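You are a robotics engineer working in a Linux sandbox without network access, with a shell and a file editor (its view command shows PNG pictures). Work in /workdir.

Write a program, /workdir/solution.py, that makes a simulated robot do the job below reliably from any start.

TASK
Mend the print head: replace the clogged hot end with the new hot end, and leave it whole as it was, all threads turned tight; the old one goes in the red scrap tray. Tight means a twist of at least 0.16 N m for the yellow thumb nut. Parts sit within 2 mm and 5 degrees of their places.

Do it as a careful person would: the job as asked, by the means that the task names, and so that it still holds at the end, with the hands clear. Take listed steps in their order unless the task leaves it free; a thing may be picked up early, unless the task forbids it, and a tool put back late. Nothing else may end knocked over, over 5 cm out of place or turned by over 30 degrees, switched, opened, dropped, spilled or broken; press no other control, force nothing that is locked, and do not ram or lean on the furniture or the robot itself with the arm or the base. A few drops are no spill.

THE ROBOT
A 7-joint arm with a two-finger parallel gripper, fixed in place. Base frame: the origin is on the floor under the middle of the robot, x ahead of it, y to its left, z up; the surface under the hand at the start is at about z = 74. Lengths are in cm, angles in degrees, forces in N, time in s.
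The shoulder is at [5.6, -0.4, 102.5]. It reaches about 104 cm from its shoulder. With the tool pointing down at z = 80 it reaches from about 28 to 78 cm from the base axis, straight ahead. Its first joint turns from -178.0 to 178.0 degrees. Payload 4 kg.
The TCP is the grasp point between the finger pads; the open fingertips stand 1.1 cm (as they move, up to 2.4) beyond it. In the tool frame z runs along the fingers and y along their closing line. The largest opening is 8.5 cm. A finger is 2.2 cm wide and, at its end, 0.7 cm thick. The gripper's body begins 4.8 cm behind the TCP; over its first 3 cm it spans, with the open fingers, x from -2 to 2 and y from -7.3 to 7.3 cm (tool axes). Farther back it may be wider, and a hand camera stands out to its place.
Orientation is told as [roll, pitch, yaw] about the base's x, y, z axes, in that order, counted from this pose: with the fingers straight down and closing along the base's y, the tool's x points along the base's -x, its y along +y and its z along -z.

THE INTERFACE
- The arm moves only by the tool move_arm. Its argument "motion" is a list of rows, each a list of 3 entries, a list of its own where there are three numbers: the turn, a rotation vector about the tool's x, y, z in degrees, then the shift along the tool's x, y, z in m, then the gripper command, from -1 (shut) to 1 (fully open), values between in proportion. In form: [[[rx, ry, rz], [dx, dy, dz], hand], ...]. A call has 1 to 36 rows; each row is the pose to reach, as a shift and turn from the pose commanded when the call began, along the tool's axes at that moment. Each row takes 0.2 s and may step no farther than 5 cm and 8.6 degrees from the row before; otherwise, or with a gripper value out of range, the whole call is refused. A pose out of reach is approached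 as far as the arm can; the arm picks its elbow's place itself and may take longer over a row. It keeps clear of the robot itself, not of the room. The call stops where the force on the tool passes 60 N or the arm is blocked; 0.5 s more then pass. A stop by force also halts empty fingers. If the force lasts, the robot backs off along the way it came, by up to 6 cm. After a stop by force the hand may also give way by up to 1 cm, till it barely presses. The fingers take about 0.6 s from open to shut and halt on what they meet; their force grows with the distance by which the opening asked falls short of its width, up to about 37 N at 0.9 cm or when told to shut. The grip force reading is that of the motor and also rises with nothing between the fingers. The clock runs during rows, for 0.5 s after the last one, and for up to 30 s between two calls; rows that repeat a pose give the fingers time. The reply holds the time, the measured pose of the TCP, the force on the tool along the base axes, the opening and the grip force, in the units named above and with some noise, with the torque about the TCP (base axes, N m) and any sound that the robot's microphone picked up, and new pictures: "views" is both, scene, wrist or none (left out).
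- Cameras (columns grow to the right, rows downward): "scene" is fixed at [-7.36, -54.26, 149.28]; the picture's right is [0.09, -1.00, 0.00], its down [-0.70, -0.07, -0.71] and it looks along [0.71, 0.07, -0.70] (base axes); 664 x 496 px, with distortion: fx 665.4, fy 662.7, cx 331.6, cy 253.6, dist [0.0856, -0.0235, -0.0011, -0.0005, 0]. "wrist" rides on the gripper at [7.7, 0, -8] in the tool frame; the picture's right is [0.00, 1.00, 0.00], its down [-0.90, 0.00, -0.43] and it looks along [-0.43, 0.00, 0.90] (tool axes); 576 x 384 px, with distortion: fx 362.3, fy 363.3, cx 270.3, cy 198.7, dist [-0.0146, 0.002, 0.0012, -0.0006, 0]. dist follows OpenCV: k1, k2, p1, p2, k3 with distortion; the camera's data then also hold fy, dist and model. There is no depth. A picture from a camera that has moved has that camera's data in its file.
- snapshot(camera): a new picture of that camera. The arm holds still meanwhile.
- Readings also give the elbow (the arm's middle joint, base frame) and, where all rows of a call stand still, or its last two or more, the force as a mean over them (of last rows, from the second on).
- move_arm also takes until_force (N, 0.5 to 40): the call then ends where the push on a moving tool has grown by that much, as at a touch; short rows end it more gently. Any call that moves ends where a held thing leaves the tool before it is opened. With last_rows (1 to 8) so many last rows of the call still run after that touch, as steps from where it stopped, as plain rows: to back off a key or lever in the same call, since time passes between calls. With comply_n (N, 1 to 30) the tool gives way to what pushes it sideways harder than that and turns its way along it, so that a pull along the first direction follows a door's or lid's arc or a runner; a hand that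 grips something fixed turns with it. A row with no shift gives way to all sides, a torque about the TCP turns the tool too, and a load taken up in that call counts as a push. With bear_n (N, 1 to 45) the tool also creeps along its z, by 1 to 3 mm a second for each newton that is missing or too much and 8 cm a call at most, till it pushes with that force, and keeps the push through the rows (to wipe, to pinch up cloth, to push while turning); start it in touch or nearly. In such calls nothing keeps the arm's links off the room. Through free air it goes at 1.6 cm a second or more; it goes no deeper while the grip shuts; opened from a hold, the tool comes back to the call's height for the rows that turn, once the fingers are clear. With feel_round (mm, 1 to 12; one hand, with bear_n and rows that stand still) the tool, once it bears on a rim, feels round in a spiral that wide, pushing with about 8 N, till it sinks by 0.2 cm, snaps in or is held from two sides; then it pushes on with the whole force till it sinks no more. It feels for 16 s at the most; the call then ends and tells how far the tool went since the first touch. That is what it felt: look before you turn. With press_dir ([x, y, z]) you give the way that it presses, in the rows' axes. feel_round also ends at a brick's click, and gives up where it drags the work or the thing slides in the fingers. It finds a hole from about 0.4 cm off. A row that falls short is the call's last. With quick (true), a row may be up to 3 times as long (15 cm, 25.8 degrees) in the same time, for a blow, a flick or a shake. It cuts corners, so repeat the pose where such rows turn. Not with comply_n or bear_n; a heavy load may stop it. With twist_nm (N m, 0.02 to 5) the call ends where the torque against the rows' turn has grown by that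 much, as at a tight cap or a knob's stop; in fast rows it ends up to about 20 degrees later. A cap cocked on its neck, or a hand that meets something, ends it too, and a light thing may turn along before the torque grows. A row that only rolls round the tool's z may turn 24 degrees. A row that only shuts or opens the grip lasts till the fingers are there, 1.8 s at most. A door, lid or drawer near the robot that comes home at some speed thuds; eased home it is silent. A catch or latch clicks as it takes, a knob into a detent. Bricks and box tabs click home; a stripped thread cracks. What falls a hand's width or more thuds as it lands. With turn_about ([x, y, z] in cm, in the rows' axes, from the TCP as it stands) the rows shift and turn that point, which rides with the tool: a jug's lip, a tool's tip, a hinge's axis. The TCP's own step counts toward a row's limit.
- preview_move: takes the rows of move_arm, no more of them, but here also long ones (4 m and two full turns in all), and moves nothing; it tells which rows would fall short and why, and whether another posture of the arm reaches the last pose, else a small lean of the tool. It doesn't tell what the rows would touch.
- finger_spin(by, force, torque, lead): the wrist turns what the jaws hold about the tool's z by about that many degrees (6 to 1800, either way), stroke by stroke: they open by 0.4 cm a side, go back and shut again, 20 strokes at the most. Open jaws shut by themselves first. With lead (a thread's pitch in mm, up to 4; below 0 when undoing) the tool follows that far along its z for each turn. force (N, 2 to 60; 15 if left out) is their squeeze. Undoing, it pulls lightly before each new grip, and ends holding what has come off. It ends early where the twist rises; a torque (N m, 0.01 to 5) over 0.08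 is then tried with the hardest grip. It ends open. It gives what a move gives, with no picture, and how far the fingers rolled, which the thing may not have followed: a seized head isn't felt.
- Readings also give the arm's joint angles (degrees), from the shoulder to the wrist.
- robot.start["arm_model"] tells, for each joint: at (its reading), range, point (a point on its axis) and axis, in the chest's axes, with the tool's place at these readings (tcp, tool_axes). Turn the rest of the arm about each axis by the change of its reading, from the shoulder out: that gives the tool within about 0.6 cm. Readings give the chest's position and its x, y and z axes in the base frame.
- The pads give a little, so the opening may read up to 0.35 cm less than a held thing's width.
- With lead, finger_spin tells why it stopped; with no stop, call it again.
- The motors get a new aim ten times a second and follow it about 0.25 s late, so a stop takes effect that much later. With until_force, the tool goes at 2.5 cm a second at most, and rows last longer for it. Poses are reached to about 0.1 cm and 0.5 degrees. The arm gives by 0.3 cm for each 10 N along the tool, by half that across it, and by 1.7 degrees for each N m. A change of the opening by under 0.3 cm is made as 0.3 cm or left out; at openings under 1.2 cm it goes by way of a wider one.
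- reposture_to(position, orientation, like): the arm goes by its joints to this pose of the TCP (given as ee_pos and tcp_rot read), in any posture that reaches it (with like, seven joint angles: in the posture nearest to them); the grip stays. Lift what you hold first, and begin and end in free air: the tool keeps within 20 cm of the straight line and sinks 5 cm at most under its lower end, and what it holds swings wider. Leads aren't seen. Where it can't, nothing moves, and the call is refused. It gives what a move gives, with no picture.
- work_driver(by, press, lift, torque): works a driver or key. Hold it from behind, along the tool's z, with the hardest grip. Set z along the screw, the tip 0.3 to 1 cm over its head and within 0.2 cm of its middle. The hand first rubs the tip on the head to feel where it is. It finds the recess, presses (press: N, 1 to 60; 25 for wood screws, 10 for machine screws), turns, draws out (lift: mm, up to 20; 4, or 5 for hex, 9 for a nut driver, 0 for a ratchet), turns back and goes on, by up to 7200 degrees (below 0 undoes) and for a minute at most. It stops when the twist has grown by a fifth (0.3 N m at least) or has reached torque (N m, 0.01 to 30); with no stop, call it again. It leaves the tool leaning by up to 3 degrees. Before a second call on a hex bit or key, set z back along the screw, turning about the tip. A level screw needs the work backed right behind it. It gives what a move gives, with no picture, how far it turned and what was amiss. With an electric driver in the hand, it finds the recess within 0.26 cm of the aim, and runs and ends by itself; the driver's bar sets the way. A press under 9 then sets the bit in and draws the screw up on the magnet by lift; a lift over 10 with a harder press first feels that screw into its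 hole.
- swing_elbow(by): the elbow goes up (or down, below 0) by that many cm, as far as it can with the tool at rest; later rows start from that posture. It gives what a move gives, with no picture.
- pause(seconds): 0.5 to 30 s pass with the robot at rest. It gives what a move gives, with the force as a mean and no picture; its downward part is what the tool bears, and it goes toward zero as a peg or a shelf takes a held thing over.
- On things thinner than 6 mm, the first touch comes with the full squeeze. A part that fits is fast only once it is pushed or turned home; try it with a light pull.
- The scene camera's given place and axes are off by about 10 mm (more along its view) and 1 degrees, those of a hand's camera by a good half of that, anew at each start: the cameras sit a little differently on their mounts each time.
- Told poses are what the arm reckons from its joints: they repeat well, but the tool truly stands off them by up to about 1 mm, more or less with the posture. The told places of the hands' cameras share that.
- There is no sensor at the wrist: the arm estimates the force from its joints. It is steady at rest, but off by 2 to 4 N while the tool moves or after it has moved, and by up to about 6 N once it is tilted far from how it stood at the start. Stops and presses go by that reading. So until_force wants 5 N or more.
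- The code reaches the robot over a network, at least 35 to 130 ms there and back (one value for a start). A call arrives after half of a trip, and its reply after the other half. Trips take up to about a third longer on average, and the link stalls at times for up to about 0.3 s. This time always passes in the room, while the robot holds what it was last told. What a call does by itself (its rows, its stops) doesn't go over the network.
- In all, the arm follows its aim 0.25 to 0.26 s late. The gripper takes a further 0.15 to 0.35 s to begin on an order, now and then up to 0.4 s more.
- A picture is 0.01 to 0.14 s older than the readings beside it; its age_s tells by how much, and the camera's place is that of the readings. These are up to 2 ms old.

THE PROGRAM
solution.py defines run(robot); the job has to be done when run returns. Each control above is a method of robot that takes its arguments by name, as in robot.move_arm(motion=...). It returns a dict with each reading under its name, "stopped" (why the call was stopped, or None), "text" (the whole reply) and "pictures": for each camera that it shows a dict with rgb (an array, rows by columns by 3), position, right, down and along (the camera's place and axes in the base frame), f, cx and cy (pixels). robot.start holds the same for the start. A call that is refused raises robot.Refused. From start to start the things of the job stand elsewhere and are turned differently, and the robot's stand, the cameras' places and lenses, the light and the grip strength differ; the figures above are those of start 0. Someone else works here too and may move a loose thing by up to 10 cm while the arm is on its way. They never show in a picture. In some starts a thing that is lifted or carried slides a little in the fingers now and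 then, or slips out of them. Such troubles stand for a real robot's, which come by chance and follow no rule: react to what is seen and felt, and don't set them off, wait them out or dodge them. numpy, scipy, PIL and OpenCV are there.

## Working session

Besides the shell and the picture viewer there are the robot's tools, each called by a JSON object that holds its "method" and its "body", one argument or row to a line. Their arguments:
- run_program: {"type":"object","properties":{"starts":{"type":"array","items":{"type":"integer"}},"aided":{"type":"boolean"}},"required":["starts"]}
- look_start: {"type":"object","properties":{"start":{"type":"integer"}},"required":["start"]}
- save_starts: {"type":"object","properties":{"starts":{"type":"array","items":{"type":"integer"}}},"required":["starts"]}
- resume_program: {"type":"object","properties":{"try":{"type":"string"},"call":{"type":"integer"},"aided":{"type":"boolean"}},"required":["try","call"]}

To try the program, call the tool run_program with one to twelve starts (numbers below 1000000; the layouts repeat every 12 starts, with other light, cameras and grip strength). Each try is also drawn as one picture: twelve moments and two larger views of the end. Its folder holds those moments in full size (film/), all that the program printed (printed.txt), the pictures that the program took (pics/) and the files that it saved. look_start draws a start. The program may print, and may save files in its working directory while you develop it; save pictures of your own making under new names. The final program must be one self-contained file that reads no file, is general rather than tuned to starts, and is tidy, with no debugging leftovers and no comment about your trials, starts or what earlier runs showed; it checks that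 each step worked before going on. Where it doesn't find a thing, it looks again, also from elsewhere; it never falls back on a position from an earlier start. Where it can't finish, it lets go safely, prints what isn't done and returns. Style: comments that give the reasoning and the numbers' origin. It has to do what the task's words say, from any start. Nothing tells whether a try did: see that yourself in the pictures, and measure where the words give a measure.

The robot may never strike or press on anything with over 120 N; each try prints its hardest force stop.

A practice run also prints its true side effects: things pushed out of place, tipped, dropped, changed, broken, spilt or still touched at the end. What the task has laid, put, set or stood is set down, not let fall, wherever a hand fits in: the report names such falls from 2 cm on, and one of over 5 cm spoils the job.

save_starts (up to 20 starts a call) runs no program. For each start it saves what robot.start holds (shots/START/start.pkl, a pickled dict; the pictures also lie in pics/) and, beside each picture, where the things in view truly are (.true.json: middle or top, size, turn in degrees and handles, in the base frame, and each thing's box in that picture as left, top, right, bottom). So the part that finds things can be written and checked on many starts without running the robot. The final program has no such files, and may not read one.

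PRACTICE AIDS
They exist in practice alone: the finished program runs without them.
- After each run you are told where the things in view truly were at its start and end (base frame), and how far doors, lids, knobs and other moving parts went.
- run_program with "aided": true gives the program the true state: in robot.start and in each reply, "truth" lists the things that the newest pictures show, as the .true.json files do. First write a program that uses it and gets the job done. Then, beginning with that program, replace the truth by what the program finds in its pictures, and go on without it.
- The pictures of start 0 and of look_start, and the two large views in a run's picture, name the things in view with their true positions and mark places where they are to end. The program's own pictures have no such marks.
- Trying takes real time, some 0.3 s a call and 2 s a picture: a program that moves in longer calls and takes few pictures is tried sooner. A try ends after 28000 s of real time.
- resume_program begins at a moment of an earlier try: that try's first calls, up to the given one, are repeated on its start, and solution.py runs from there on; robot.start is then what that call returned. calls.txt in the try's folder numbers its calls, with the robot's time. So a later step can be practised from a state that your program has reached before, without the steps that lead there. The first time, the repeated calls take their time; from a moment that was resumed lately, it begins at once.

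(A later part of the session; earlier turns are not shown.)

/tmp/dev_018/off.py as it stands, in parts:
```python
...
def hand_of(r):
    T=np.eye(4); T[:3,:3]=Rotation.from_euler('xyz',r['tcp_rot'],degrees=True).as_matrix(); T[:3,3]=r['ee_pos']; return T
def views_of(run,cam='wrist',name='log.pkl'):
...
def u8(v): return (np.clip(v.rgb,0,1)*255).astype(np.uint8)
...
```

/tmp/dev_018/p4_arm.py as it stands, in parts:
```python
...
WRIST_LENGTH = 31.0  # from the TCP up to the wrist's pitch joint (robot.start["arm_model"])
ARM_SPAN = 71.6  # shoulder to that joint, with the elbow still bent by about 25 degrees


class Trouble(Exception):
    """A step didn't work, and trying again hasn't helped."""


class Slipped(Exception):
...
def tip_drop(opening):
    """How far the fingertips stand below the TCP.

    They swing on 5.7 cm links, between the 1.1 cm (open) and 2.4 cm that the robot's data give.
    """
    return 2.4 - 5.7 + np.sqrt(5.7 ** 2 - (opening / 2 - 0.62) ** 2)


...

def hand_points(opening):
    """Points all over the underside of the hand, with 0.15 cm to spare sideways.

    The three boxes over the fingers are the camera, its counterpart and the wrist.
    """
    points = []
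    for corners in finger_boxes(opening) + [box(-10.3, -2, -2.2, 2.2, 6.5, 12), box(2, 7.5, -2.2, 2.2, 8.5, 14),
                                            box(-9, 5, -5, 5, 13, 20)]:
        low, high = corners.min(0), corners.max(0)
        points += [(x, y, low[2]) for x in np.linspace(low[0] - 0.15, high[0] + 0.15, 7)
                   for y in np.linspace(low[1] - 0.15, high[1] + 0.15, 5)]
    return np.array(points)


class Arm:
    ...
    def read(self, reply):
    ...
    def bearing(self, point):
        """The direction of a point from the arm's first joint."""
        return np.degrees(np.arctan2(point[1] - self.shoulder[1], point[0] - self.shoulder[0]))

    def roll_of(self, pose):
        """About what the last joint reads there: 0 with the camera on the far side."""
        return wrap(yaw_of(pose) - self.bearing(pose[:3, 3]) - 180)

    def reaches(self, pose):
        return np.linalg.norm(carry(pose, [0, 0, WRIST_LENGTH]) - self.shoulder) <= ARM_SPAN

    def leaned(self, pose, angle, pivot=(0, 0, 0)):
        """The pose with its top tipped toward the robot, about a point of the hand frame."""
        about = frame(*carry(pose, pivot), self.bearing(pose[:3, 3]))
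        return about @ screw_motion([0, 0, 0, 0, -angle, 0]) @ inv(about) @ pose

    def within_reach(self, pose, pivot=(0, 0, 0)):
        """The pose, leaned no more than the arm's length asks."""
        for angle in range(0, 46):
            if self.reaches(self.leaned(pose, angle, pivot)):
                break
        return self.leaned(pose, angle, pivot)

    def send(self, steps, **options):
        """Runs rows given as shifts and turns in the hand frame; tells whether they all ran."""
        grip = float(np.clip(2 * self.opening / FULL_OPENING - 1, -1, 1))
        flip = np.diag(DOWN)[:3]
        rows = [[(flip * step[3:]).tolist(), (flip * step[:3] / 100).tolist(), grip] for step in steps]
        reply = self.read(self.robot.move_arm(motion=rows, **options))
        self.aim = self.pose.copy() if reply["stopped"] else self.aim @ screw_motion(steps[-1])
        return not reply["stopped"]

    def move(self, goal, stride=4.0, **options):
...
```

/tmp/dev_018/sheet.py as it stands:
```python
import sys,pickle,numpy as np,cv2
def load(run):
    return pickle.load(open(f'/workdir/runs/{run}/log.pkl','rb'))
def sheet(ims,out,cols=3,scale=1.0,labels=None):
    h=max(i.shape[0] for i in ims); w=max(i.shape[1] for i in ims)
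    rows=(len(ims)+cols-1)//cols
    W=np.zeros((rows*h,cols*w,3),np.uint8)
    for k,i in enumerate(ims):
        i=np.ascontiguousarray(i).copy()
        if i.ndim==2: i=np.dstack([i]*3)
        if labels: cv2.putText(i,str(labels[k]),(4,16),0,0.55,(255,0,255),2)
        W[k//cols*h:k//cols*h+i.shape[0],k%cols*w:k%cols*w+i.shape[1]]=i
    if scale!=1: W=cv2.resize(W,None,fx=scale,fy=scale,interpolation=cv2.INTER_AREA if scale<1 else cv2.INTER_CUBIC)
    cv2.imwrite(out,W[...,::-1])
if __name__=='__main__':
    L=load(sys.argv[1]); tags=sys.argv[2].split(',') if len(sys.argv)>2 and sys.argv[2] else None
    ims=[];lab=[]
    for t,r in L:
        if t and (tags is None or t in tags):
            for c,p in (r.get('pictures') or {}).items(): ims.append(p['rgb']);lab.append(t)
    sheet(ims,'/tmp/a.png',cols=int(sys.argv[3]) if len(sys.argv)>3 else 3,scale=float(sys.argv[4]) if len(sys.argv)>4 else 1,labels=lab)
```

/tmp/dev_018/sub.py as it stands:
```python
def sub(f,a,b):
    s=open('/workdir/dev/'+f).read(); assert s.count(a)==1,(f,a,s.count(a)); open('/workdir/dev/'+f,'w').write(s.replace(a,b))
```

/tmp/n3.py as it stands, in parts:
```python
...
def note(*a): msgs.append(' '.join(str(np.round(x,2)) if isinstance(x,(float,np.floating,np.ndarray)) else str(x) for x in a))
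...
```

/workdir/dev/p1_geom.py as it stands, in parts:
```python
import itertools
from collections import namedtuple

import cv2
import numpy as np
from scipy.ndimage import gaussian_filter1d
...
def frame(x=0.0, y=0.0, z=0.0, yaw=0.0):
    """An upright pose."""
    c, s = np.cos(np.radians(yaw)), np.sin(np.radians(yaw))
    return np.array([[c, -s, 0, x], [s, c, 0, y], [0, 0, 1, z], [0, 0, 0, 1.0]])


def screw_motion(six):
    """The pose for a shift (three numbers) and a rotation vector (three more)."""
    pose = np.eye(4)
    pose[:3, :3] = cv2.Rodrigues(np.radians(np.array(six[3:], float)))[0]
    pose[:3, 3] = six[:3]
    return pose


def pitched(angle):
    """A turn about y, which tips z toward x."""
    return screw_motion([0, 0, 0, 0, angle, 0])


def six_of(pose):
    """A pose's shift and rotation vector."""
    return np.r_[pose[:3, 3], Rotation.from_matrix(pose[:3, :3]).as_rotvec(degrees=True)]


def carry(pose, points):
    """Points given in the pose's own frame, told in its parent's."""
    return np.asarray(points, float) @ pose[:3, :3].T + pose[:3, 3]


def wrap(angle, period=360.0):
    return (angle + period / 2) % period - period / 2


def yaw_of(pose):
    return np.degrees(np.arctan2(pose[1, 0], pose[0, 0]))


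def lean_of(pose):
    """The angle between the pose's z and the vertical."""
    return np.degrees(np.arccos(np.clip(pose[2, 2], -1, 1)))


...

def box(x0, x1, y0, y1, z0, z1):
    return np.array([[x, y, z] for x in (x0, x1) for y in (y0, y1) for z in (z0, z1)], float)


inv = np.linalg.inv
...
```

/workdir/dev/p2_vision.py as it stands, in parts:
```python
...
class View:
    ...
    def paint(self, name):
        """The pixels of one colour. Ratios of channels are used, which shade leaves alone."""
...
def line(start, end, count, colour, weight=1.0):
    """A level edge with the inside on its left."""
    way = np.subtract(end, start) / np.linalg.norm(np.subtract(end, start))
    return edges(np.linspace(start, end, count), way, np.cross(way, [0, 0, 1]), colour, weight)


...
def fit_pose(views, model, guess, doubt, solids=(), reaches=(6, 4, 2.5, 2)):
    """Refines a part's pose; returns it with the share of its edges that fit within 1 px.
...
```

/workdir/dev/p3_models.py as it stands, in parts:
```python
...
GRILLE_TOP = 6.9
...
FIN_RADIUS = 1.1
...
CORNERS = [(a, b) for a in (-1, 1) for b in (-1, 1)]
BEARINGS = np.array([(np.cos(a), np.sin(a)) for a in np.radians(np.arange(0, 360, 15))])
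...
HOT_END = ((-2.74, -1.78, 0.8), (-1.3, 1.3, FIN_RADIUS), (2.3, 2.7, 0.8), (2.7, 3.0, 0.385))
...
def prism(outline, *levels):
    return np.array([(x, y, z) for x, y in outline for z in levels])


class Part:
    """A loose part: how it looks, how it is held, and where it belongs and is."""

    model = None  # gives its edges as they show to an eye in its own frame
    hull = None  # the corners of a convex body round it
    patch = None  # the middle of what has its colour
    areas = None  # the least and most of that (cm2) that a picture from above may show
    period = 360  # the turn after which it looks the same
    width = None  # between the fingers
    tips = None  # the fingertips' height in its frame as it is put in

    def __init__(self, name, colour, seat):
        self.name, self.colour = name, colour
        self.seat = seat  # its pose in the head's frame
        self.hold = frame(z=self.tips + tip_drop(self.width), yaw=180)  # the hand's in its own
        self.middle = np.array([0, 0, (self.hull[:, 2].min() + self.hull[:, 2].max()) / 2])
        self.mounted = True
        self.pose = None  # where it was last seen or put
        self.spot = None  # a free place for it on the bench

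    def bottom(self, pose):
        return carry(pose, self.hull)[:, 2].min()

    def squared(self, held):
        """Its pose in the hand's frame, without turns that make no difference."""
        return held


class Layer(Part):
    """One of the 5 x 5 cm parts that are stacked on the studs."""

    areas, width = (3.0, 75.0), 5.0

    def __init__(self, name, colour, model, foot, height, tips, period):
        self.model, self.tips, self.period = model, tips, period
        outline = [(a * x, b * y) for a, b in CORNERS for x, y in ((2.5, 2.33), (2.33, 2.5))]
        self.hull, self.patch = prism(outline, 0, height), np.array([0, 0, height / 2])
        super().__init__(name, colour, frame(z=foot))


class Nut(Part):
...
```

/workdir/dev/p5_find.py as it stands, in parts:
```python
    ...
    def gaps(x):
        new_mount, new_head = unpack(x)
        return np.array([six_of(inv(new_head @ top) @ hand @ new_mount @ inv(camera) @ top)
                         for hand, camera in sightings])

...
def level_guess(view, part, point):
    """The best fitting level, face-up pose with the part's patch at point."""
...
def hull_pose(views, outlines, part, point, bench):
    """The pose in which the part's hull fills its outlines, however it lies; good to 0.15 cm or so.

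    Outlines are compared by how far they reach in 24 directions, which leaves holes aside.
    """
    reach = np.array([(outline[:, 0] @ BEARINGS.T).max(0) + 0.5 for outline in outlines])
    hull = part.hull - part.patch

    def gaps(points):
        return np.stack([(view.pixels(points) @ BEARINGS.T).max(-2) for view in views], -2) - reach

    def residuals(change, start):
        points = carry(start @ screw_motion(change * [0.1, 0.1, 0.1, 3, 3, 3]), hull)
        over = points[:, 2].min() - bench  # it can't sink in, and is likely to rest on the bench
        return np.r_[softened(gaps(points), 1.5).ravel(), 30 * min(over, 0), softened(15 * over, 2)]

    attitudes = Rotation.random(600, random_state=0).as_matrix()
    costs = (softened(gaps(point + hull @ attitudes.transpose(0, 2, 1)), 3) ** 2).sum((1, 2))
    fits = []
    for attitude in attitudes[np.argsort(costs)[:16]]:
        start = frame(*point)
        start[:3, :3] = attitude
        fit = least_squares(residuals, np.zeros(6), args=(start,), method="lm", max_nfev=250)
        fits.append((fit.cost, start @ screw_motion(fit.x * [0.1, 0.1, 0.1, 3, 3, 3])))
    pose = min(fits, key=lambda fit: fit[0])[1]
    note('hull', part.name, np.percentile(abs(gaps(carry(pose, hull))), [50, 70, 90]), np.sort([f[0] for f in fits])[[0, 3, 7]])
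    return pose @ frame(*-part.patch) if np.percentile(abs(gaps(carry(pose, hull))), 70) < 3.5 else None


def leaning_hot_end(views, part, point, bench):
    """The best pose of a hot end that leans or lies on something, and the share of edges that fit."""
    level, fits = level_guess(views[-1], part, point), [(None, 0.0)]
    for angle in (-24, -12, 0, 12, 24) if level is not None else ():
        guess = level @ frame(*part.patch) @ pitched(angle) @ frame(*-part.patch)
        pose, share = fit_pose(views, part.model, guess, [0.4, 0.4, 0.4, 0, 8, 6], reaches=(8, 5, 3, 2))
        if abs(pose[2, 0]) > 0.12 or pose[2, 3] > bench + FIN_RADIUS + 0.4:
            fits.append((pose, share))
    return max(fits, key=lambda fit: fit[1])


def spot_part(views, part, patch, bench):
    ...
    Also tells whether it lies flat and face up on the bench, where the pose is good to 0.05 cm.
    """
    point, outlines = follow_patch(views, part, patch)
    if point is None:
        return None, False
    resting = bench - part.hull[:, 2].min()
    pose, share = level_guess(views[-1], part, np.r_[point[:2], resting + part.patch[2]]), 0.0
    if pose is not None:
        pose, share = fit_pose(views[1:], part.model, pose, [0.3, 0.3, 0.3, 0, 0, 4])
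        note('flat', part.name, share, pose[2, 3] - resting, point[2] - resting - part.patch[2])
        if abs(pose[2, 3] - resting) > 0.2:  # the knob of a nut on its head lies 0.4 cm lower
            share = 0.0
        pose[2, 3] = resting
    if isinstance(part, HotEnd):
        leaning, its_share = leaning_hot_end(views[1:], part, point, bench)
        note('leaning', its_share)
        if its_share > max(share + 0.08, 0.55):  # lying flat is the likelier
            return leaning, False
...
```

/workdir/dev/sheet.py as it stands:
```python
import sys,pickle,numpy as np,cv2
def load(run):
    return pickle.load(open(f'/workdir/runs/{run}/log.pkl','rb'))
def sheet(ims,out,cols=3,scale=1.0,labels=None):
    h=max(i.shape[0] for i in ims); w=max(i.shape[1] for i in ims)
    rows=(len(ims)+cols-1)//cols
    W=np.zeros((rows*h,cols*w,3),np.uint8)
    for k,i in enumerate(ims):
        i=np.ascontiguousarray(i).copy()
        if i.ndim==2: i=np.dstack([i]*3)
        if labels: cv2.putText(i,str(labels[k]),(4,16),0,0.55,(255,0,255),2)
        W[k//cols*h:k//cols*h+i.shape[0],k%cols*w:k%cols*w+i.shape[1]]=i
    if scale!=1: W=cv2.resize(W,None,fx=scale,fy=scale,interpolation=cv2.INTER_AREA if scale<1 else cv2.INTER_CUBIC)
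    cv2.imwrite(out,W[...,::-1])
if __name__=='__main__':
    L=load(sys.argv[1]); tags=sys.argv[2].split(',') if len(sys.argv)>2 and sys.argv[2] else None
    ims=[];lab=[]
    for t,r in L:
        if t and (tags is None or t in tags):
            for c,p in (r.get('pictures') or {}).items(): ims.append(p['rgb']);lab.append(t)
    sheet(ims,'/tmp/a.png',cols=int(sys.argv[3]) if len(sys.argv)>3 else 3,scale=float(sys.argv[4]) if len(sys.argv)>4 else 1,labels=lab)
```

```bash
cd /workdir && for s in 4 6 9 ; do echo == $s; grep -n -i "slip\|left the tool\|SOUND\|FAILED" runs/018_start$s/notes.txt | cut -c1-200; done; grep -l "left the tool" runs/018_start*/notes.txt; cat runs/018_start0/notes.txt | cut -c1-170 | head -120
```

```text
== 4
135:[539] STOP ['travel', 'move', 'send'] stopped in row 15: the held thing left the tool; the commanded pose is now the measured one
136:[539] SLIPPED thumb nut
216:[841] FAILED Trouble("a thumb nut doesn't take its thread")
== 6
87:[383] STOP ['travel', 'move', 'send'] stopped in row 15: the held thing left the tool; the commanded pose is now the measured one
88:[383] SOUND heard: thud
89:[383] SLIPPED new hot end
163:[643] FAILED Trouble("the thumb nut wasn't found")
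== 9
18:[88] STOP ['glide', 'move', 'send'] stopped in row 4: the held thing left the tool; the commanded pose is now the measured one
19:[88] FAILED Slipped()
runs/018_start4/notes.txt
runs/018_start5/notes.txt
runs/018_start6/notes.txt
runs/018_start9/notes.txt
[21] CHECKPOINT cal t 41.7
[27] nut 0.943 [-0.009 -0.004 -0.057  0.     0.    22.64 ]
[36] stroke 0 2.24 [ 1.5 -1.6  0.6] 96.3
[41] stroke 1 2.24 [ 0.3 -1.4  0.1] 92.9
[46] stroke 2 2.24 [-0.2 -0.8  1.2] 92.7
[51] stroke 3 2.24 [ 2.3 -1.7 -0.7] 92.7
[56] stroke 4 2.24 [ 0.  -0.5  0.2] 95.0
[57] pull 0.0 [ 0.8 -1.2 -3.5]
[63] stroke 5 2.24 [ 1.4 -1.4 -0.7] 93.2
[64] pull 0.0 [ 2.9 -2.4 -4.7]
[70] stroke 6 2.24 [2.7 0.  1. ] 93.6
[71] pull 0.0 [ 3.4 -1.1 -1.8]
[77] stroke 7 2.24 [ 1.2 -1.8 -0.9] 95.3
[78] pull 0.0 [ 2.5 -4.6 -3.8]
[84] stroke 8 2.24 [-0.2 -1.8  2. ] 95.4
[85] pull 0.29 [-0.4 -1.8  1.7]
[88] hold thumb nut 0.774 [-0.112 -0.001 -0.015  0.037  0.177  0.135] [-0.112 -0.001 -0.015  0.037  0.177  0.135]
[93] set down thumb nut -0.114
[95] CHECKPOINT nut0 t 193.0
[101] nut 0.957 [ 0.015 -0.015 -0.002  0.     0.    21.622]
[106] stroke 0 2.24 [ 1.4 -1.6 -0.9] 103.3
[111] stroke 1 2.24 [ 1.1 -2.9  0.2] 105.3
[116] stroke 2 2.24 [ 0.8 -2.3 -0.1] 103.4
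[121] stroke 3 2.24 [ 2.6 -1.6 -0.3] 103.4
[126] stroke 4 2.24 [ 1.4 -2.   0.3] 103.2
[127] pull 0.0 [ 3.2 -3.6 -4.1]
[133] stroke 5 2.24 [ 0.5 -0.5  1.2] 103.3
[134] pull 0.0 [ 1.3 -1.7 -3.2]
[140] stroke 6 2.24 [ 0.9 -4.3  0.5] 103.4
[141] pull 0.01 [ 1.1 -4.9 -2.3]
[147] stroke 7 2.24 [-0.2 -0.8  0.5] 103.5
[148] pull 0.0 [ 0.1 -1.4 -3.6]
[154] stroke 8 2.24 [ 1.3 -1.5 -0.1] 103.2
[155] pull 0.27 [-0.1 -1.2  0.5]
[158] hold thumb nut 0.849 [-0.082  0.003  0.015  0.004  0.614 -0.018] [-0.082  0.003  0.015  0.004  0.614 -0.018]
[163] set down thumb nut -0.025
[165] CHECKPOINT nut1 t 345.9
[173] on head fan grille 0.997 [-0.041 -0.002 -0.008  0.     0.    -0.053]
[179] hold fan grille 0.997 [-0.009 -0.003  0.02  -0.044 -0.022 -0.088] [-0.024  0.006  0.045  0.056 -0.022 -0.063]
[185] set down fan grille 0.03
[187] CHECKPOINT layer0 t 374.1
[195] on head cooling fan 0.963 [-0.028 -0.017 -0.025  0.     0.    -0.008]
[203] hold cooling fan 0.939 [-0.025 -0.029 -0.004 -0.02   0.042 -0.103] [-0.035  0.008  0.04   0.079 -0.059  0.122]
[209] set down cooling fan 0.016
[211] CHECKPOINT layer1 t 407.3
[219] on head fan shroud 0.855 [ 0.001 -0.04   0.033  0.     0.    -0.006]
[227] hold fan shroud 0.889 [-0.022 -0.03   0.014 -0.029  0.748 -0.05 ] [-0.044  0.009  0.009  0.17   0.748 -0.024]
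[233] set down fan shroud 0.034
[235] CHECKPOINT layer2 t 438.8
[241] tray 13.852 10.855
[245] on head clogged hot end 0.88 [ 0.001 -0.023 -0.009  0.    -0.09   0.003]
[256] pull -0.004 [ 0.8 -2.2  0.3] None
[258] hold clogged hot end 0.771 [-0.031  0.03   0.033  0.     0.376  0.18 ] [-0.019  0.015  0.037  0.002  0.176 -0.195]
[263] set down clogged hot end 0.043
[265] CHECKPOINT old t 478.7
[272] spot new hot end 1.818 0.983 0.877
[277] spot new hot end 1.864 0.966 0.831
[277] located new hot end 0.865 [ 10.605 -16.611   1.099   0.      0.     19.941]
[277] grasp new hot end 0.1 -10 3.4 [-0.06   0.05  -0.29   9.528 11.586 -0.969] 40.9
[283] last look 0.944 [-0.033  0.022  0.     0.     0.    -0.086]
[287] down None [ 0.013 -0.009  0.01   0.051  0.044 -0.043]
[290] hold new hot end 1.0 [ 0.009 -0.037 -0.014 -0.    -0.7    0.178] [-0.043  0.009 -0.321  9.583 10.92  -0.807]
[296] set down new hot end 0.014
[304] spot new hot end 1.551 0.99 0.969
[308] spot new hot end 1.801 1.0 0.984
[308] located new hot end 0.952 [-20.94    8.106   1.095   0.      0.     -0.025]
[308] grasp new hot end 0.1 0 3.4 [ 0. -0.  0.  0.  0. -0.] 1.574
[314] last look 0.92 [-0.008 -0.045  0.     0.     0.    -0.153]
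[316] down None [0.014 0.018 0.042 0.1   0.    0.053]
[319] hold new hot end 1.0 [ 0.    -0.008  0.006  0.    -0.41  -0.024] [ 0.007  0.006 -0.066  0.1   -0.41  -0.077]
[323] hold new hot end 0.971 [ 0.001 -0.002 -0.005 -0.    -0.075  0.016] [ 0.008  0.004 -0.071 -0.    -0.486 -0.062]
[327] in new hot end -0.005 [-0.015 -0.005 -0.005  0.2   -0.115 -0.087] [ 1.  -0.7  1.3]
[330] seated new hot end 0.96 [-0.003 -0.014  0.017 -0.     0.491  0.143]
[330] CHECKPOINT back0 t 565.7
[336] spot fan shroud 24.115 0.994 1.0
[340] spot fan shroud 24.757 1.0 0.97
[340] located fan shroud 0.905 [-18.984  -9.996   0.025   0.      0.      0.119]
[340] grasp fan shroud 0.1 0 6.2 [ 0.  0.  0.  0.  0. -0.] 23.029
[346] last look 1.0 [-0.017 -0.003  0.     0.     0.    -0.049]
[354] down None [ 0.045 -0.04   0.    -0.1   -0.1   -0.195]
[357] hold fan shroud 0.889 [-0.044  0.033  0.01  -0.196  0.9    0.002] [-0.027 -0.013 -0.01  -0.297  0.9    0.095]
[361] hold fan shroud 0.889 [ 0.011 -0.001  0.012  0.    -0.036 -0.031] [-0.016 -0.014  0.002 -0.297  0.864  0.065]
[365] in fan shroud 0.037 [-0.018  0.008  0.037 -0.102 -0.163 -0.059] [-0.2 -2.1  2.1]
[368] seated fan shroud 0.895 [ 0.005 -0.003  0.048 -0.076  0.181 -0.02 ]
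[368] CHECKPOINT back1 t 616.6
[375] spot cooling fan 21.964 0.997 0.89
[379] spot cooling fan 23.265 0.997 0.985
[379] located cooling fan 0.963 [-18.946   0.013   0.003   0.      0.     -0.035]
[379] grasp cooling fan 0.1 -1 6.2 [ 0.  0.  0.  0.  0. 90.] -78.529
[385] last look 0.993 [-0.009  0.01   0.     0.     0.    -0.176]
[387] down None [-0.027  0.002  0.012 -0.    -0.2   -0.114]
[390] hold cooling fan 0.982 [ 0.001 -0.007  0.003 -0.216  0.109 -0.022] [-0.002  0.003 -0.019 -0.334 -0.163 90.092]
[396] set down cooling fan 0.016
[405] spot cooling fan 22.227 1.0 0.897
[409] spot cooling fan 23.191 0.998 0.985
[409] located cooling fan 0.974 [-19.008  -9.941  -0.001   0.      0.      0.   ]
[409] grasp cooling fan 0.1 -1 6.2 [ 0.  0.  0.  0.  0. 90.] -67.138
[415] last look 0.985 [ 0.007 -0.016  0.     0.     0.    -0.049]
[417] down None [ 0.011 -0.012 -0.044 -0.1   -0.1   -0.076]
[420] hold cooling fan 0.982 [ 0.016 -0.009  0.006 -0.134  0.182  0.034] [ 0.023  0.001  0.04  -0.406  0.037 90.11 ]
[426] set down cooling fan 0.015
[435] spot cooling fan 22.114 0.997 0.89
[439] spot cooling fan 23.266 0.998 0.985
[439] located cooling fan 0.923 [-18.973   0.032   0.017   0.      0.      0.063]
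[439] grasp cooling fan 0.1 -1 6.2 [-0.  0.  0.  0.  0. 90.] -78.447
[445] last look 0.985 [-0.029  0.003  0.     0.     0.    -0.113]
[449] down None [-0.017  0.019 -0.022 -0.1    0.    -0.075]
[452] hold cooling fan 0.974 [-0.027  0.006 -0.    -0.076  0.008  0.015] [-0.023  0.002  0.022 -0.144  0.025 90.09 ]
[458] set down cooling fan 0.027
[466] spot cooling fan 22.199 1.0 0.912
[470] spot cooling fan 23.218 0.995 0.978
[470] located cooling fan 0.967 [-18.913  -9.993  -0.003   0.      0.      0.02 ]
[470] grasp cooling fan 0.1 0 6.2 [-0. -0.  0.  0.  0. -0.] 22.894
[476] last look 1.0 [-0.019 -0.018  0.     0.     0.     0.027]
[480] down None [-0.027 -0.008  0.038  0.299  0.201  0.327]
[483] hold cooling fan 0.991 [-0.014 -0.016  0.03  -0.122 -0.03   0.143] [-0.042  0.009 -0.028  0.177  0.171 -0.184]
[488] hold cooling fan 0.947 [ 0.004 -0.002  0.005 -0.013 -0.072  0.02 ] [-0.038  0.008 -0.023  0.164  0.099 -0.165]
[492] in cooling fan 0.002 [-0.016  0.04   0.002  0.136 -0.198  0.111] [-0.3 -1.   1.7]
[495] seated cooling fan 0.963 [ 0.025 -0.052 -0.001  0.087  0.28   0.138]
[495] CHECKPOINT back2 t 782.5
```

```bash
cd /workdir && cat > /tmp/j7.py <<'E'
exec(open('/workdir/dev/off.py').read())
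for s in range(12):
    d=pickle.load(open(f'/workdir/runs/018_start{s}/log.pkl','rb'))
    st=d['log'][0][2]; joint=st["arm_model"]["point"]; sh=np.add(st["chest position"], [joint[0][0], joint[0][1], joint[1][2]])
    J=[];D=[]
    for tag,kw,r in d['log'][1:]:
        if 'joint angles' not in r: continue
        h=hand_of(r); b=np.degrees(np.arctan2(h[1,3]-sh[1],h[0,3]-sh[0])); roll=wrap(yaw_of(h)-b-180)
        J.append(r['joint angles']); D.append(wrap(r['joint angles'][6]-roll))
    J=np.array(J); print(s,'j7',J[:,6].min(),J[:,6].max(),'j7-roll',np.round(np.percentile(D,[0,50,100])),'j3',J[:,2].min(),J[:,2].max(),'j5',J[:,4].min(),J[:,4].max(),'j6',J[:,5].min(),J[:,5].max(),'headyaw-bearing',round(wrap(yaw_of(d['head'])-np.degrees(np.arctan2(*(d['head'][:2,3]-sh[:2])[::-1])))),'dist',round(np.linalg.norm(d['head'][:2,3]-sh[:2])))
print(st['arm_model']['range'])
E
python3 /tmp/j7.py; for s in $(seq 0 11); do awk -v s=$s '/ hold /{print s, $0}' runs/018_start$s/notes.txt; done | python3 -c "
import sys,re,numpy as np
for l in sys.stdin:
    a=re.findall(r'\[([-\d. e]+)\]',l); v=np.array(a[1].split(),float)
    if abs(v[:3]).max()>0.15 or abs(v[3:]).max()>2.2: print(l.rstrip()[:150])
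" | head -40; grep -B3 -A6 "left the tool" runs/018_start5/notes.txt | cut -c1-160
```

```text
0 j7 -140.4 132.6 j7-roll [-33.   6.  45.] j3 -62.7 64.0 j5 -55.5 56.3 j6 12.6 98.1 headyaw-bearing 8 dist 65
1 j7 -137.0 165.8 j7-roll [-30.   3.  30.] j3 -64.9 64.1 j5 -55.4 58.0 j6 32.9 92.4 headyaw-bearing 13 dist 65
2 j7 -142.4 127.5 j7-roll [-32.   4.  25.] j3 -59.4 61.4 j5 -54.1 54.6 j6 15.0 100.6 headyaw-bearing 17 dist 68
3 j7 -144.0 127.6 j7-roll [-43.   3.  25.] j3 -60.3 61.2 j5 -53.9 57.1 j6 16.5 101.8 headyaw-bearing 16 dist 68
4 j7 -130.6 130.3 j7-roll [-44. -10.  25.] j3 -64.8 60.5 j5 -53.2 59.0 j6 15.3 101.4 headyaw-bearing 22 dist 68
5 j7 -143.8 120.3 j7-roll [-40.  -0.  30.] j3 -68.5 65.9 j5 -56.9 61.2 j6 14.1 97.9 headyaw-bearing 13 dist 65
6 j7 -134.6 133.1 j7-roll [-28.   9.  33.] j3 -71.4 61.6 j5 -54.3 53.7 j6 18.6 102.3 headyaw-bearing 17 dist 68
7 j7 -145.6 127.2 j7-roll [-44.   2.  47.] j3 -63.6 65.8 j5 -54.8 57.2 j6 12.4 99.8 headyaw-bearing 4 dist 63
8 j7 -139.5 122.2 j7-roll [-35.   1.  30.] j3 -64.3 65.2 j5 -56.4 57.8 j6 14.4 98.0 headyaw-bearing 13 dist 65
9 j7 -105.9 127.7 j7-roll [-29.  -4.  30.] j3 -58.9 59.3 j5 -50.7 52.3 j6 42.3 89.3 headyaw-bearing 0 dist 63
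10 j7 -148.4 163.9 j7-roll [-38.   0.  23.] j3 -62.0 59.6 j5 -54.1 57.0 j6 13.8 98.1 headyaw-bearing 0 dist 68
11 j7 -142.7 123.0 j7-roll [-35.   3.  30.] j3 -64.1 64.7 j5 -56.1 57.1 j6 15.8 99.1 headyaw-bearing 13 dist 65
[[-175.0, 175.0], [-126.0, 126.0], [-175.0, 175.0], [2.0, 145.0], [-175.0, 175.0], [-117.0, 117.0], [-175.0, 175.0]]
4 [630] hold thumb nut 0.472 [ 0.085 -0.014 -0.102  0.042 -2.468  0.161] [ 0.055 -0.054 -0.153  0.043 -2.468  0.218]
4 [634] hold thumb nut 0.547 [-0.004  0.034 -0.078 -0.07  -2.339  0.055] [ 0.054 -0.02  -0.231 -0.024 -4.807  0.271]
4 [748] hold thumb nut 0.491 [ 0.047 -0.036 -0.127  0.063 -3.259  0.127] [ 0.038 -0.025 -0.267  0.256 -3.259 -0.1  ]
4 [777] hold thumb nut 0.623 [-0.16   0.011 -0.019 -0.008 -1.133  0.082] [-0.182  0.006 -0.01  -0.208 -0.933  0.055]
4 [829] hold thumb nut 0.481 [ 0.079  0.039 -0.101 -0.07  -2.927 -0.077] [ 0.118  0.043 -0.083  0.231 -3.027 -0.059]
6 [84] hold thumb nut 0.774 [-0.253 -0.007  0.153 -0.045  2.194 -0.1  ] [-0.253 -0.007  0.153 -0.045  2.194 -0.1  ]
6 [564] hold thumb nut 0.943 [-0.09  -0.008  0.186 -0.025  2.259 -0.056] [-0.157 -0.012  0.12  -0.373  2.384  0.167]
[344] grasp cooling fan 0.1 0 6.2 [ 0. -0.  0.  0.  0. -0.] 18.812
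[350] last look 1.0 [-0.016  0.016  0.     0.     0.     0.033]
[352] down None [ 0.008 -0.009 -0.    -0.1   -0.1   -0.087]
[354] STOP ['pick', 'move', 'send'] stopped in row 4: the held thing left the tool; the commanded pose is now the measured one
[355] SLIPPED cooling fan
[361] spot cooling fan 21.879 1.0 0.89
[365] spot cooling fan 23.083 0.999 0.985
[365] located cooling fan 0.993 [-19.013   0.15   -0.016   0.      0.      0.254]
[365] grasp cooling fan 0.1 0 6.2 [ 0.  0.  0.  0.  0. -0.] 18.863
[371] last look 1.0 [ 0.016 -0.019  0.     0.     0.     0.027]
```

```bash
cd /workdir
python3 - <<'E'
exec(open('/workdir/dev/sub.py').read())
# ---- p1
sub('p1_geom.py','from collections import namedtuple\n','from collections import namedtuple\nfrom contextlib import contextmanager\nfrom functools import partial\n')
sub('p1_geom.py','''def six_of(pose):''','''def rolled(angle):
    """A turn about x, which tips y toward z."""
    return screw_motion([0, 0, 0, angle, 0, 0])


def six_of(pose):''')
sub('p1_geom.py','''def box(x0,''','''def level_distance(a, b):
    return np.hypot(a[0] - b[0], a[1] - b[1])


def box(x0,''')
# ---- p3
s=open('/workdir/dev/p3_models.py').read()
s=s[:s.index('class Part:')]+'''class Part:
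    """A loose part: how it looks, how it is held, and where it belongs and is.

    Rows of six numbers count along and about its own axes.
    """

    model = None  # gives its edges as they show to an eye in its own frame
    hull = None  # the corners of a convex body round it
    patch = None  # the middle of what has its colour
    areas = None  # the least and most of that (cm2) that a picture from above may show
    period = 360  # the turn after which it looks the same
    width = None  # between the fingers
    tips = None  # the fingertips' height in its frame as it is put in
    seat_doubt = [0.2, 0.2, 0.2, 2, 2, 3]  # how freely it sits on the head
    hold_doubt = [0.2, 0.1, 0.1, 1, 3, 1.5]  # and in the fingers, whose pads fix its y, roll and yaw
    hold_limit = [0.25, 0.2, 0.25, 3, 4, 5]  # farther off than this, the fingers would be in the way

    def __init__(self, name, colour, seat):
        self.name, self.colour = name, colour
        self.seat = seat  # its pose in the head's frame
        self.hold = frame(z=self.tips + tip_drop(self.width), yaw=180)  # the hand's in its own
        self.middle = np.array([0, 0, (self.hull[:, 2].min() + self.hull[:, 2].max()) / 2])
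        self.mounted = True
        self.pose = None  # where it was last seen or put
        self.spot = None  # a free place for it on the bench

    def bottom(self, pose):
        return carry(pose, self.hull)[:, 2].min()

    def grips(self):
        """Frames in its own along whose y the fingers can close on it, each with its width."""
        return [(frame(*self.middle, turn), self.width) for turn in range(0, 360, min(self.period, 90))]

    def squared(self, held):
        """Its pose in the hand's frame, without turns that make no difference."""
        return held

    def sits_well(self, held):
        return (abs(six_of(self.hold @ held)) < self.hold_limit).all()


class Layer(Part):
    """One of the 5 x 5 cm parts that are stacked on the studs."""

    areas, width = (3.0, 75.0), 5.0

    def __init__(self, name, colour, model, foot, height, tips, period):
        self.model, self.tips, self.period = model, tips, period
        outline = [(a * x, b * y) for a, b in CORNERS for x, y in ((2.5, 2.33), (2.33, 2.5))]
        self.hull, self.patch = prism(outline, 0, height), np.array([0, 0, height / 2])
        super().__init__(name, colour, frame(z=foot))


class Nut(Part):
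    model, period, tips = staticmethod(nut_edges), 45, 0.25
    patch, areas = np.array([0, 0, 0.9]), (1.5, 14.0)
    hull = np.vstack([prism(1.18 * BEARINGS, 0.43, 1.47), prism(0.7 * BEARINGS, 0)])
    width = 2.29  # over two lobes a side
    seat_doubt = [0.03, 0.03, 0.3, 0, 0, 5]
    # Too little of it shows between the fingers to tell a slide along z from one along x.
    # So every slide is read as one along x, and a nut that has slid is taken anew.
    hold_doubt, hold_limit = [0.2, 0.1, 0.02, 0, 0.3, 1.5], [0.12, 0.2, 0.25, 3, 4, 10]

    def __init__(self, name, x, y):
        super().__init__(name, "yellow", frame(x, y, GRILLE_TOP))

    def squared(self, held):
        """Any lobe is as good as another."""
        return min((held @ frame(yaw=turn) for turn in range(0, 360, 45)), key=lambda pose: pose[1, 1])


class HotEnd(Part):
    patch, areas = np.array([-2.4, 0, 0]), (0.6, 6.0)
    hull = np.array([(x, *(radius * way)) for *ends, radius in HOT_END + ((-3.6, -3.1, 0.2),)
                     for x in ends for way in BEARINGS])  # the last piece is the nozzle
    width, tips = 2 * FIN_RADIUS, -0.65
    seat_doubt = [0.2, 0.2, 0.2, 0, 2, 3]

    def __init__(self, name, colour, model):
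        self.model = model
        super().__init__(name, colour, frame(z=3.5))

    def grips(self):
        """Across the fins, from any side; or end to end, where there is no room beside it."""
        across = [(frame(shift) @ rolled(roll) @ frame(yaw=turn), self.width)
                  for shift in np.arange(-3, 4) * 0.6 for roll in range(-24, 25, 12) for turn in (0, 180)]
        return across + [(frame(-0.3, yaw=turn), np.ptp(self.hull[:, 0])) for turn in (-90, 90)]

    def squared(self, held):
        """It is round, so its roll is counted from the fingers."""
        return held @ rolled(-np.degrees(np.arctan2(held[2, 1], held[2, 2])))

'''
open('/workdir/dev/p3_models.py','w').write(s)
# ---- p4
sub('p4_arm.py','''ARM_SPAN = 71.6  # shoulder to that joint, with the elbow still bent by about 25 degrees
''','''ARM_SPAN = 71.6  # shoulder to that joint, with the elbow still bent by about 25 degrees
ARM_FOLD = 28.0  # the same with the elbow nearly at its limit
HALF_PAD = 1.1
# How far the hand may tip about its closing line with its fingertips on the bench before
# the camera (below 0) or the other side comes within 1 cm of it.
LEANS = (-41, 51)
''')
sub('p4_arm.py','''def hand_points(opening):''','''def fingertips(hand, opening):
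    """The four inner corners of the fingers' ends."""
    return carry(hand, [(a * HALF_PAD, b * opening / 2, -tip_drop(opening)) for a, b in CORNERS])


def lifted(hand, height):
    """The hand moved up by height, as straight as can be without a shift along its closing line."""
    way = np.array([0, 0, 1]) - hand[2, 1] * hand[:3, 1]
    return frame(*(way * height / way[2])) @ hand


def kept_above(hand, opening, level):
    return lifted(hand, max(level - fingertips(hand, opening)[:, 2].min(), 0))


def laying(held):
    """How a held part is best laid down: its tip from face up, and the hand's lean for that."""
    pitch = np.degrees(np.arctan2(-held[0, 2], held[2, 2]))
    return next((tip, wrap(pitch + tip)) for tip in (0, -90, 90, 180) if LEANS[0] <= wrap(pitch + tip) <= LEANS[1])


def hand_points(opening):''')
sub('p4_arm.py','''    def reaches(self, pose):
        return np.linalg.norm(carry(pose, [0, 0, WRIST_LENGTH]) - self.shoulder) <= ARM_SPAN
''','''    def stretch(self, pose):
        return np.linalg.norm(carry(pose, [0, 0, WRIST_LENGTH]) - self.shoulder)

    def can_take(self, pose):
        """Whether the hand can stand so just over the bench, with every joint off its limits."""
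        pitch, roll = np.degrees(np.arcsin(np.clip(-pose[2, :2], -1, 1)))
        outward = pose[:3, 2] @ frame(yaw=self.bearing(pose[:3, 3]))[:3, 0]  # past 20 degrees the wrist ends
        return (ARM_FOLD < self.stretch(pose) <= ARM_SPAN and abs(self.roll_of(pose)) < 150 and outward < 0.35
                and lean_of(pose) < LEANS[1] and pitch > LEANS[0] and abs(roll) < 35)
''')
sub('p4_arm.py','if self.reaches(self.leaned(pose, angle, pivot)):','if self.stretch(self.leaned(pose, angle, pivot)) <= ARM_SPAN:')
sub('p4_arm.py','return about @ screw_motion([0, 0, 0, 0, -angle, 0]) @ inv(about) @ pose','return about @ pitched(-angle) @ inv(about) @ pose')
sub('p4_arm.py','''        return not reply["stopped"]
''','''        if "left the tool" in (reply["stopped"] or ""):
            raise Slipped
        return not reply["stopped"]
''')
# ---- p5
sub('p5_find.py','''def leaning_hot_end(views, part, point, bench):
    """The best pose of a hot end that leans or lies on something, and the share of edges that fit."""
    level, fits = level_guess(views[-1], part, point), [(None, 0.0)]
    for angle in (-24, -12, 0, 12, 24) if level is not None else ():
        guess = level @ frame(*part.patch) @ pitched(angle) @ frame(*-part.patch)
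        pose, share = fit_pose(views, part.model, guess, [0.4, 0.4, 0.4, 0, 8, 6], reaches=(8, 5, 3, 2))
        if abs(pose[2, 0]) > 0.12 or pose[2, 3] > bench + FIN_RADIUS + 0.4:
            fits.append((pose, share))
    return max(fits, key=lambda fit: fit[1])
''','''def steadied(pose, part):
    """The pose laid squarely on its nearest face, if it is within 0.25 cm of that."""
    if isinstance(part, Nut):  # its hull is round, so its y may as well be level
        pose = pose @ frame(yaw=np.degrees(np.arctan2(pose[2, 1], pose[2, 0])))
    up = pose[2, :3]
    tip = np.cross(np.sign(up) * (abs(up) == abs(up).max()), up)
    if np.linalg.norm(tip) * part.width / 2 > 0.25:
        return pose
    return pose @ frame(*part.patch) @ screw_motion(np.r_[0, 0, 0, np.degrees(tip)]) @ frame(*-part.patch)


def leaning_hot_end(views, part, point, bench):
    """The best pose of a hot end that leans or lies on something, and the share of edges that fit."""
    level, fits = level_guess(views[-1], part, point), [(None, 0.0, 0.0)]
    for angle in range(-32, 33, 8) if level is not None else ():
        guess = level @ frame(*part.patch) @ pitched(angle) @ frame(*-part.patch)
        pose, share = fit_pose(views, part.model, guess, [0.4, 0.4, 0.4, 0, 8, 6], reaches=(6, 4, 3, 2))
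        afloat = abs(part.bottom(pose) - bench)  # one end most likely rests on the bench
        note('lean', angle, np.degrees(np.arcsin(pose[2, 0])), share, part.bottom(pose) - bench, carry(pose, [-.3, 0, 0])[2] - bench)
        if abs(pose[2, 0]) > 0.12 or pose[2, 3] > bench + FIN_RADIUS + 0.4:
            fits.append((pose, share, share - min(afloat, 0.4) / 4))
    return max(fits, key=lambda fit: fit[2])[:2]
''')
sub('p5_find.py','''        pose, share = fit_pose(views[1:], part.model, pose, [0.3, 0.3, 0.3, 0, 0, 4])
''','''        for _ in range(2):  # the guess still pulls on the first fit
            pose, share = fit_pose(views[1:], part.model, pose, [0.3, 0.3, 0.3, 0, 0, 4], reaches=(4, 3, 2))
''')
sub('p5_find.py','''    return pose @ frame(*-part.patch) if np.percentile(abs(gaps(carry(pose, hull))), 70) < 3.5 else None
''','''    if np.percentile(abs(gaps(carry(pose, hull))), 70) > 3.5:
        return None
    return steadied(pose @ frame(*-part.patch), part)
''')
E
sed -i "s/Nut(0,0)/Nut('nut',0,0)/" /tmp/n3.py; python3 /tmp/n4.py | cut -c1-700
```

```text
3 280 False [(np.float64(1.42), np.float64(16.9)), (np.float64(1.41), np.float64(16.4))] true z 1.4 19 ['flat new 0.67 -0.24 -0.1', 'lean -32 42.44 0.65 -0.19 2.19', 'lean -24 25.38 0.82 0.03 1.79', 'lean -16 16.37 0.85 -0.04 1.41', 'lean -8 7.3 0.72 -0.1 1.12', 'lean 0 5.83 0.73 -0.12 1.08', 'lean 8 -2.42 0.7 -0.38 0.79', 'lean 16 -20.87 0.62 -1.62 0.19', 'lean 24 -21.22 0.62 -1.65 0.18', 'lean 32 -32.1 0.72 -2.39 -0.12', 'leaning 0.85']
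6 270 True [(np.float64(1.1), np.float64(0.0)), (np.float64(1.1), np.float64(0.0))] true z 1.1 0 ['flat new 0.77 0.11 0.4', 'lean -32 29.82 0.69 0.2 2.11', 'lean -24 29.27 0.75 0.18 2.07', 'lean -16 -0.64 0.79 0.12 1.24', 'lean -8 -1.39 0.81 0.09 1.23', 'lean 0 -1.71 0.81 0.08 1.23', 'lean 8 -2.01 0.78 0.06 1.22', 'lean 16 -13.69 0.75 -0.82 0.66', 'lean 24 -14.17 0.75 -0.87 0.64', 'lean 32 -35.31 0.73 -2.52 -0.13', 'leaning 0.75']
8 266 False [(np.float64(1.24), np.float64(10.2)), (np.float64(1.27), np.float64(11.4))] true z 1.3 18 ['flat new 0.7 -0.39 0.2', 'lean -32 30.93 0.71 0.24 2.18', 'lean -24 13.16 0.89 0.01 1.35', 'lean -16 12.58 0.9 0.01 1.32', 'lean -8 12.08 0.91 0.0 1.29', 'lean 0 11.42 0.91 -0.01 1.27', 'lean 8 9.84 0.92 -0.04 1.21', 'lean 16 -16.17 0.68 -1.31 0.3', 'lean 24 -16.57 0.65 -1.37 0.25', 'lean 32 -17.16 0.62 -1.42 0.23', 'leaning 0.91']
[[ 20.  21. -22.  22.  22.  20.  21. -21.  21.  21. -21.  21.  22. -22. -22.  22. -22. -22. -22. -22.  21.]
 [ 20. -22.  22.  22.  20.  20.  22.  22. -22.  22.  21.  22.  22.  22.  22.  21.  22. -22.  22.  22. -22.]]
```

```bash
cd /workdir && cat > /tmp/b.py <<'E'
exec(open('/workdir/dev/off.py').read())
ims=[];t=[]
for s in (2,7):
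    V,d=views_of(f'018_start{s}')
    v=[v for v in V if 'scrap_old/survey' in v.tag][0]; w=[v for v in V if 'locate' in v.tag][0]
    for x in (v,w):
        m=u8(x); m[x.paint('black')]=(255,0,255); m[x.paint('burnt')&~x.paint('black')]=(0,255,255); ims+= [u8(x),m]; t+=[x.tag[:30],'']
sheet(ims,'/tmp/a.png',4,0.8,t)
E
python3 /tmp/b.py
```

```text
(no output)
```

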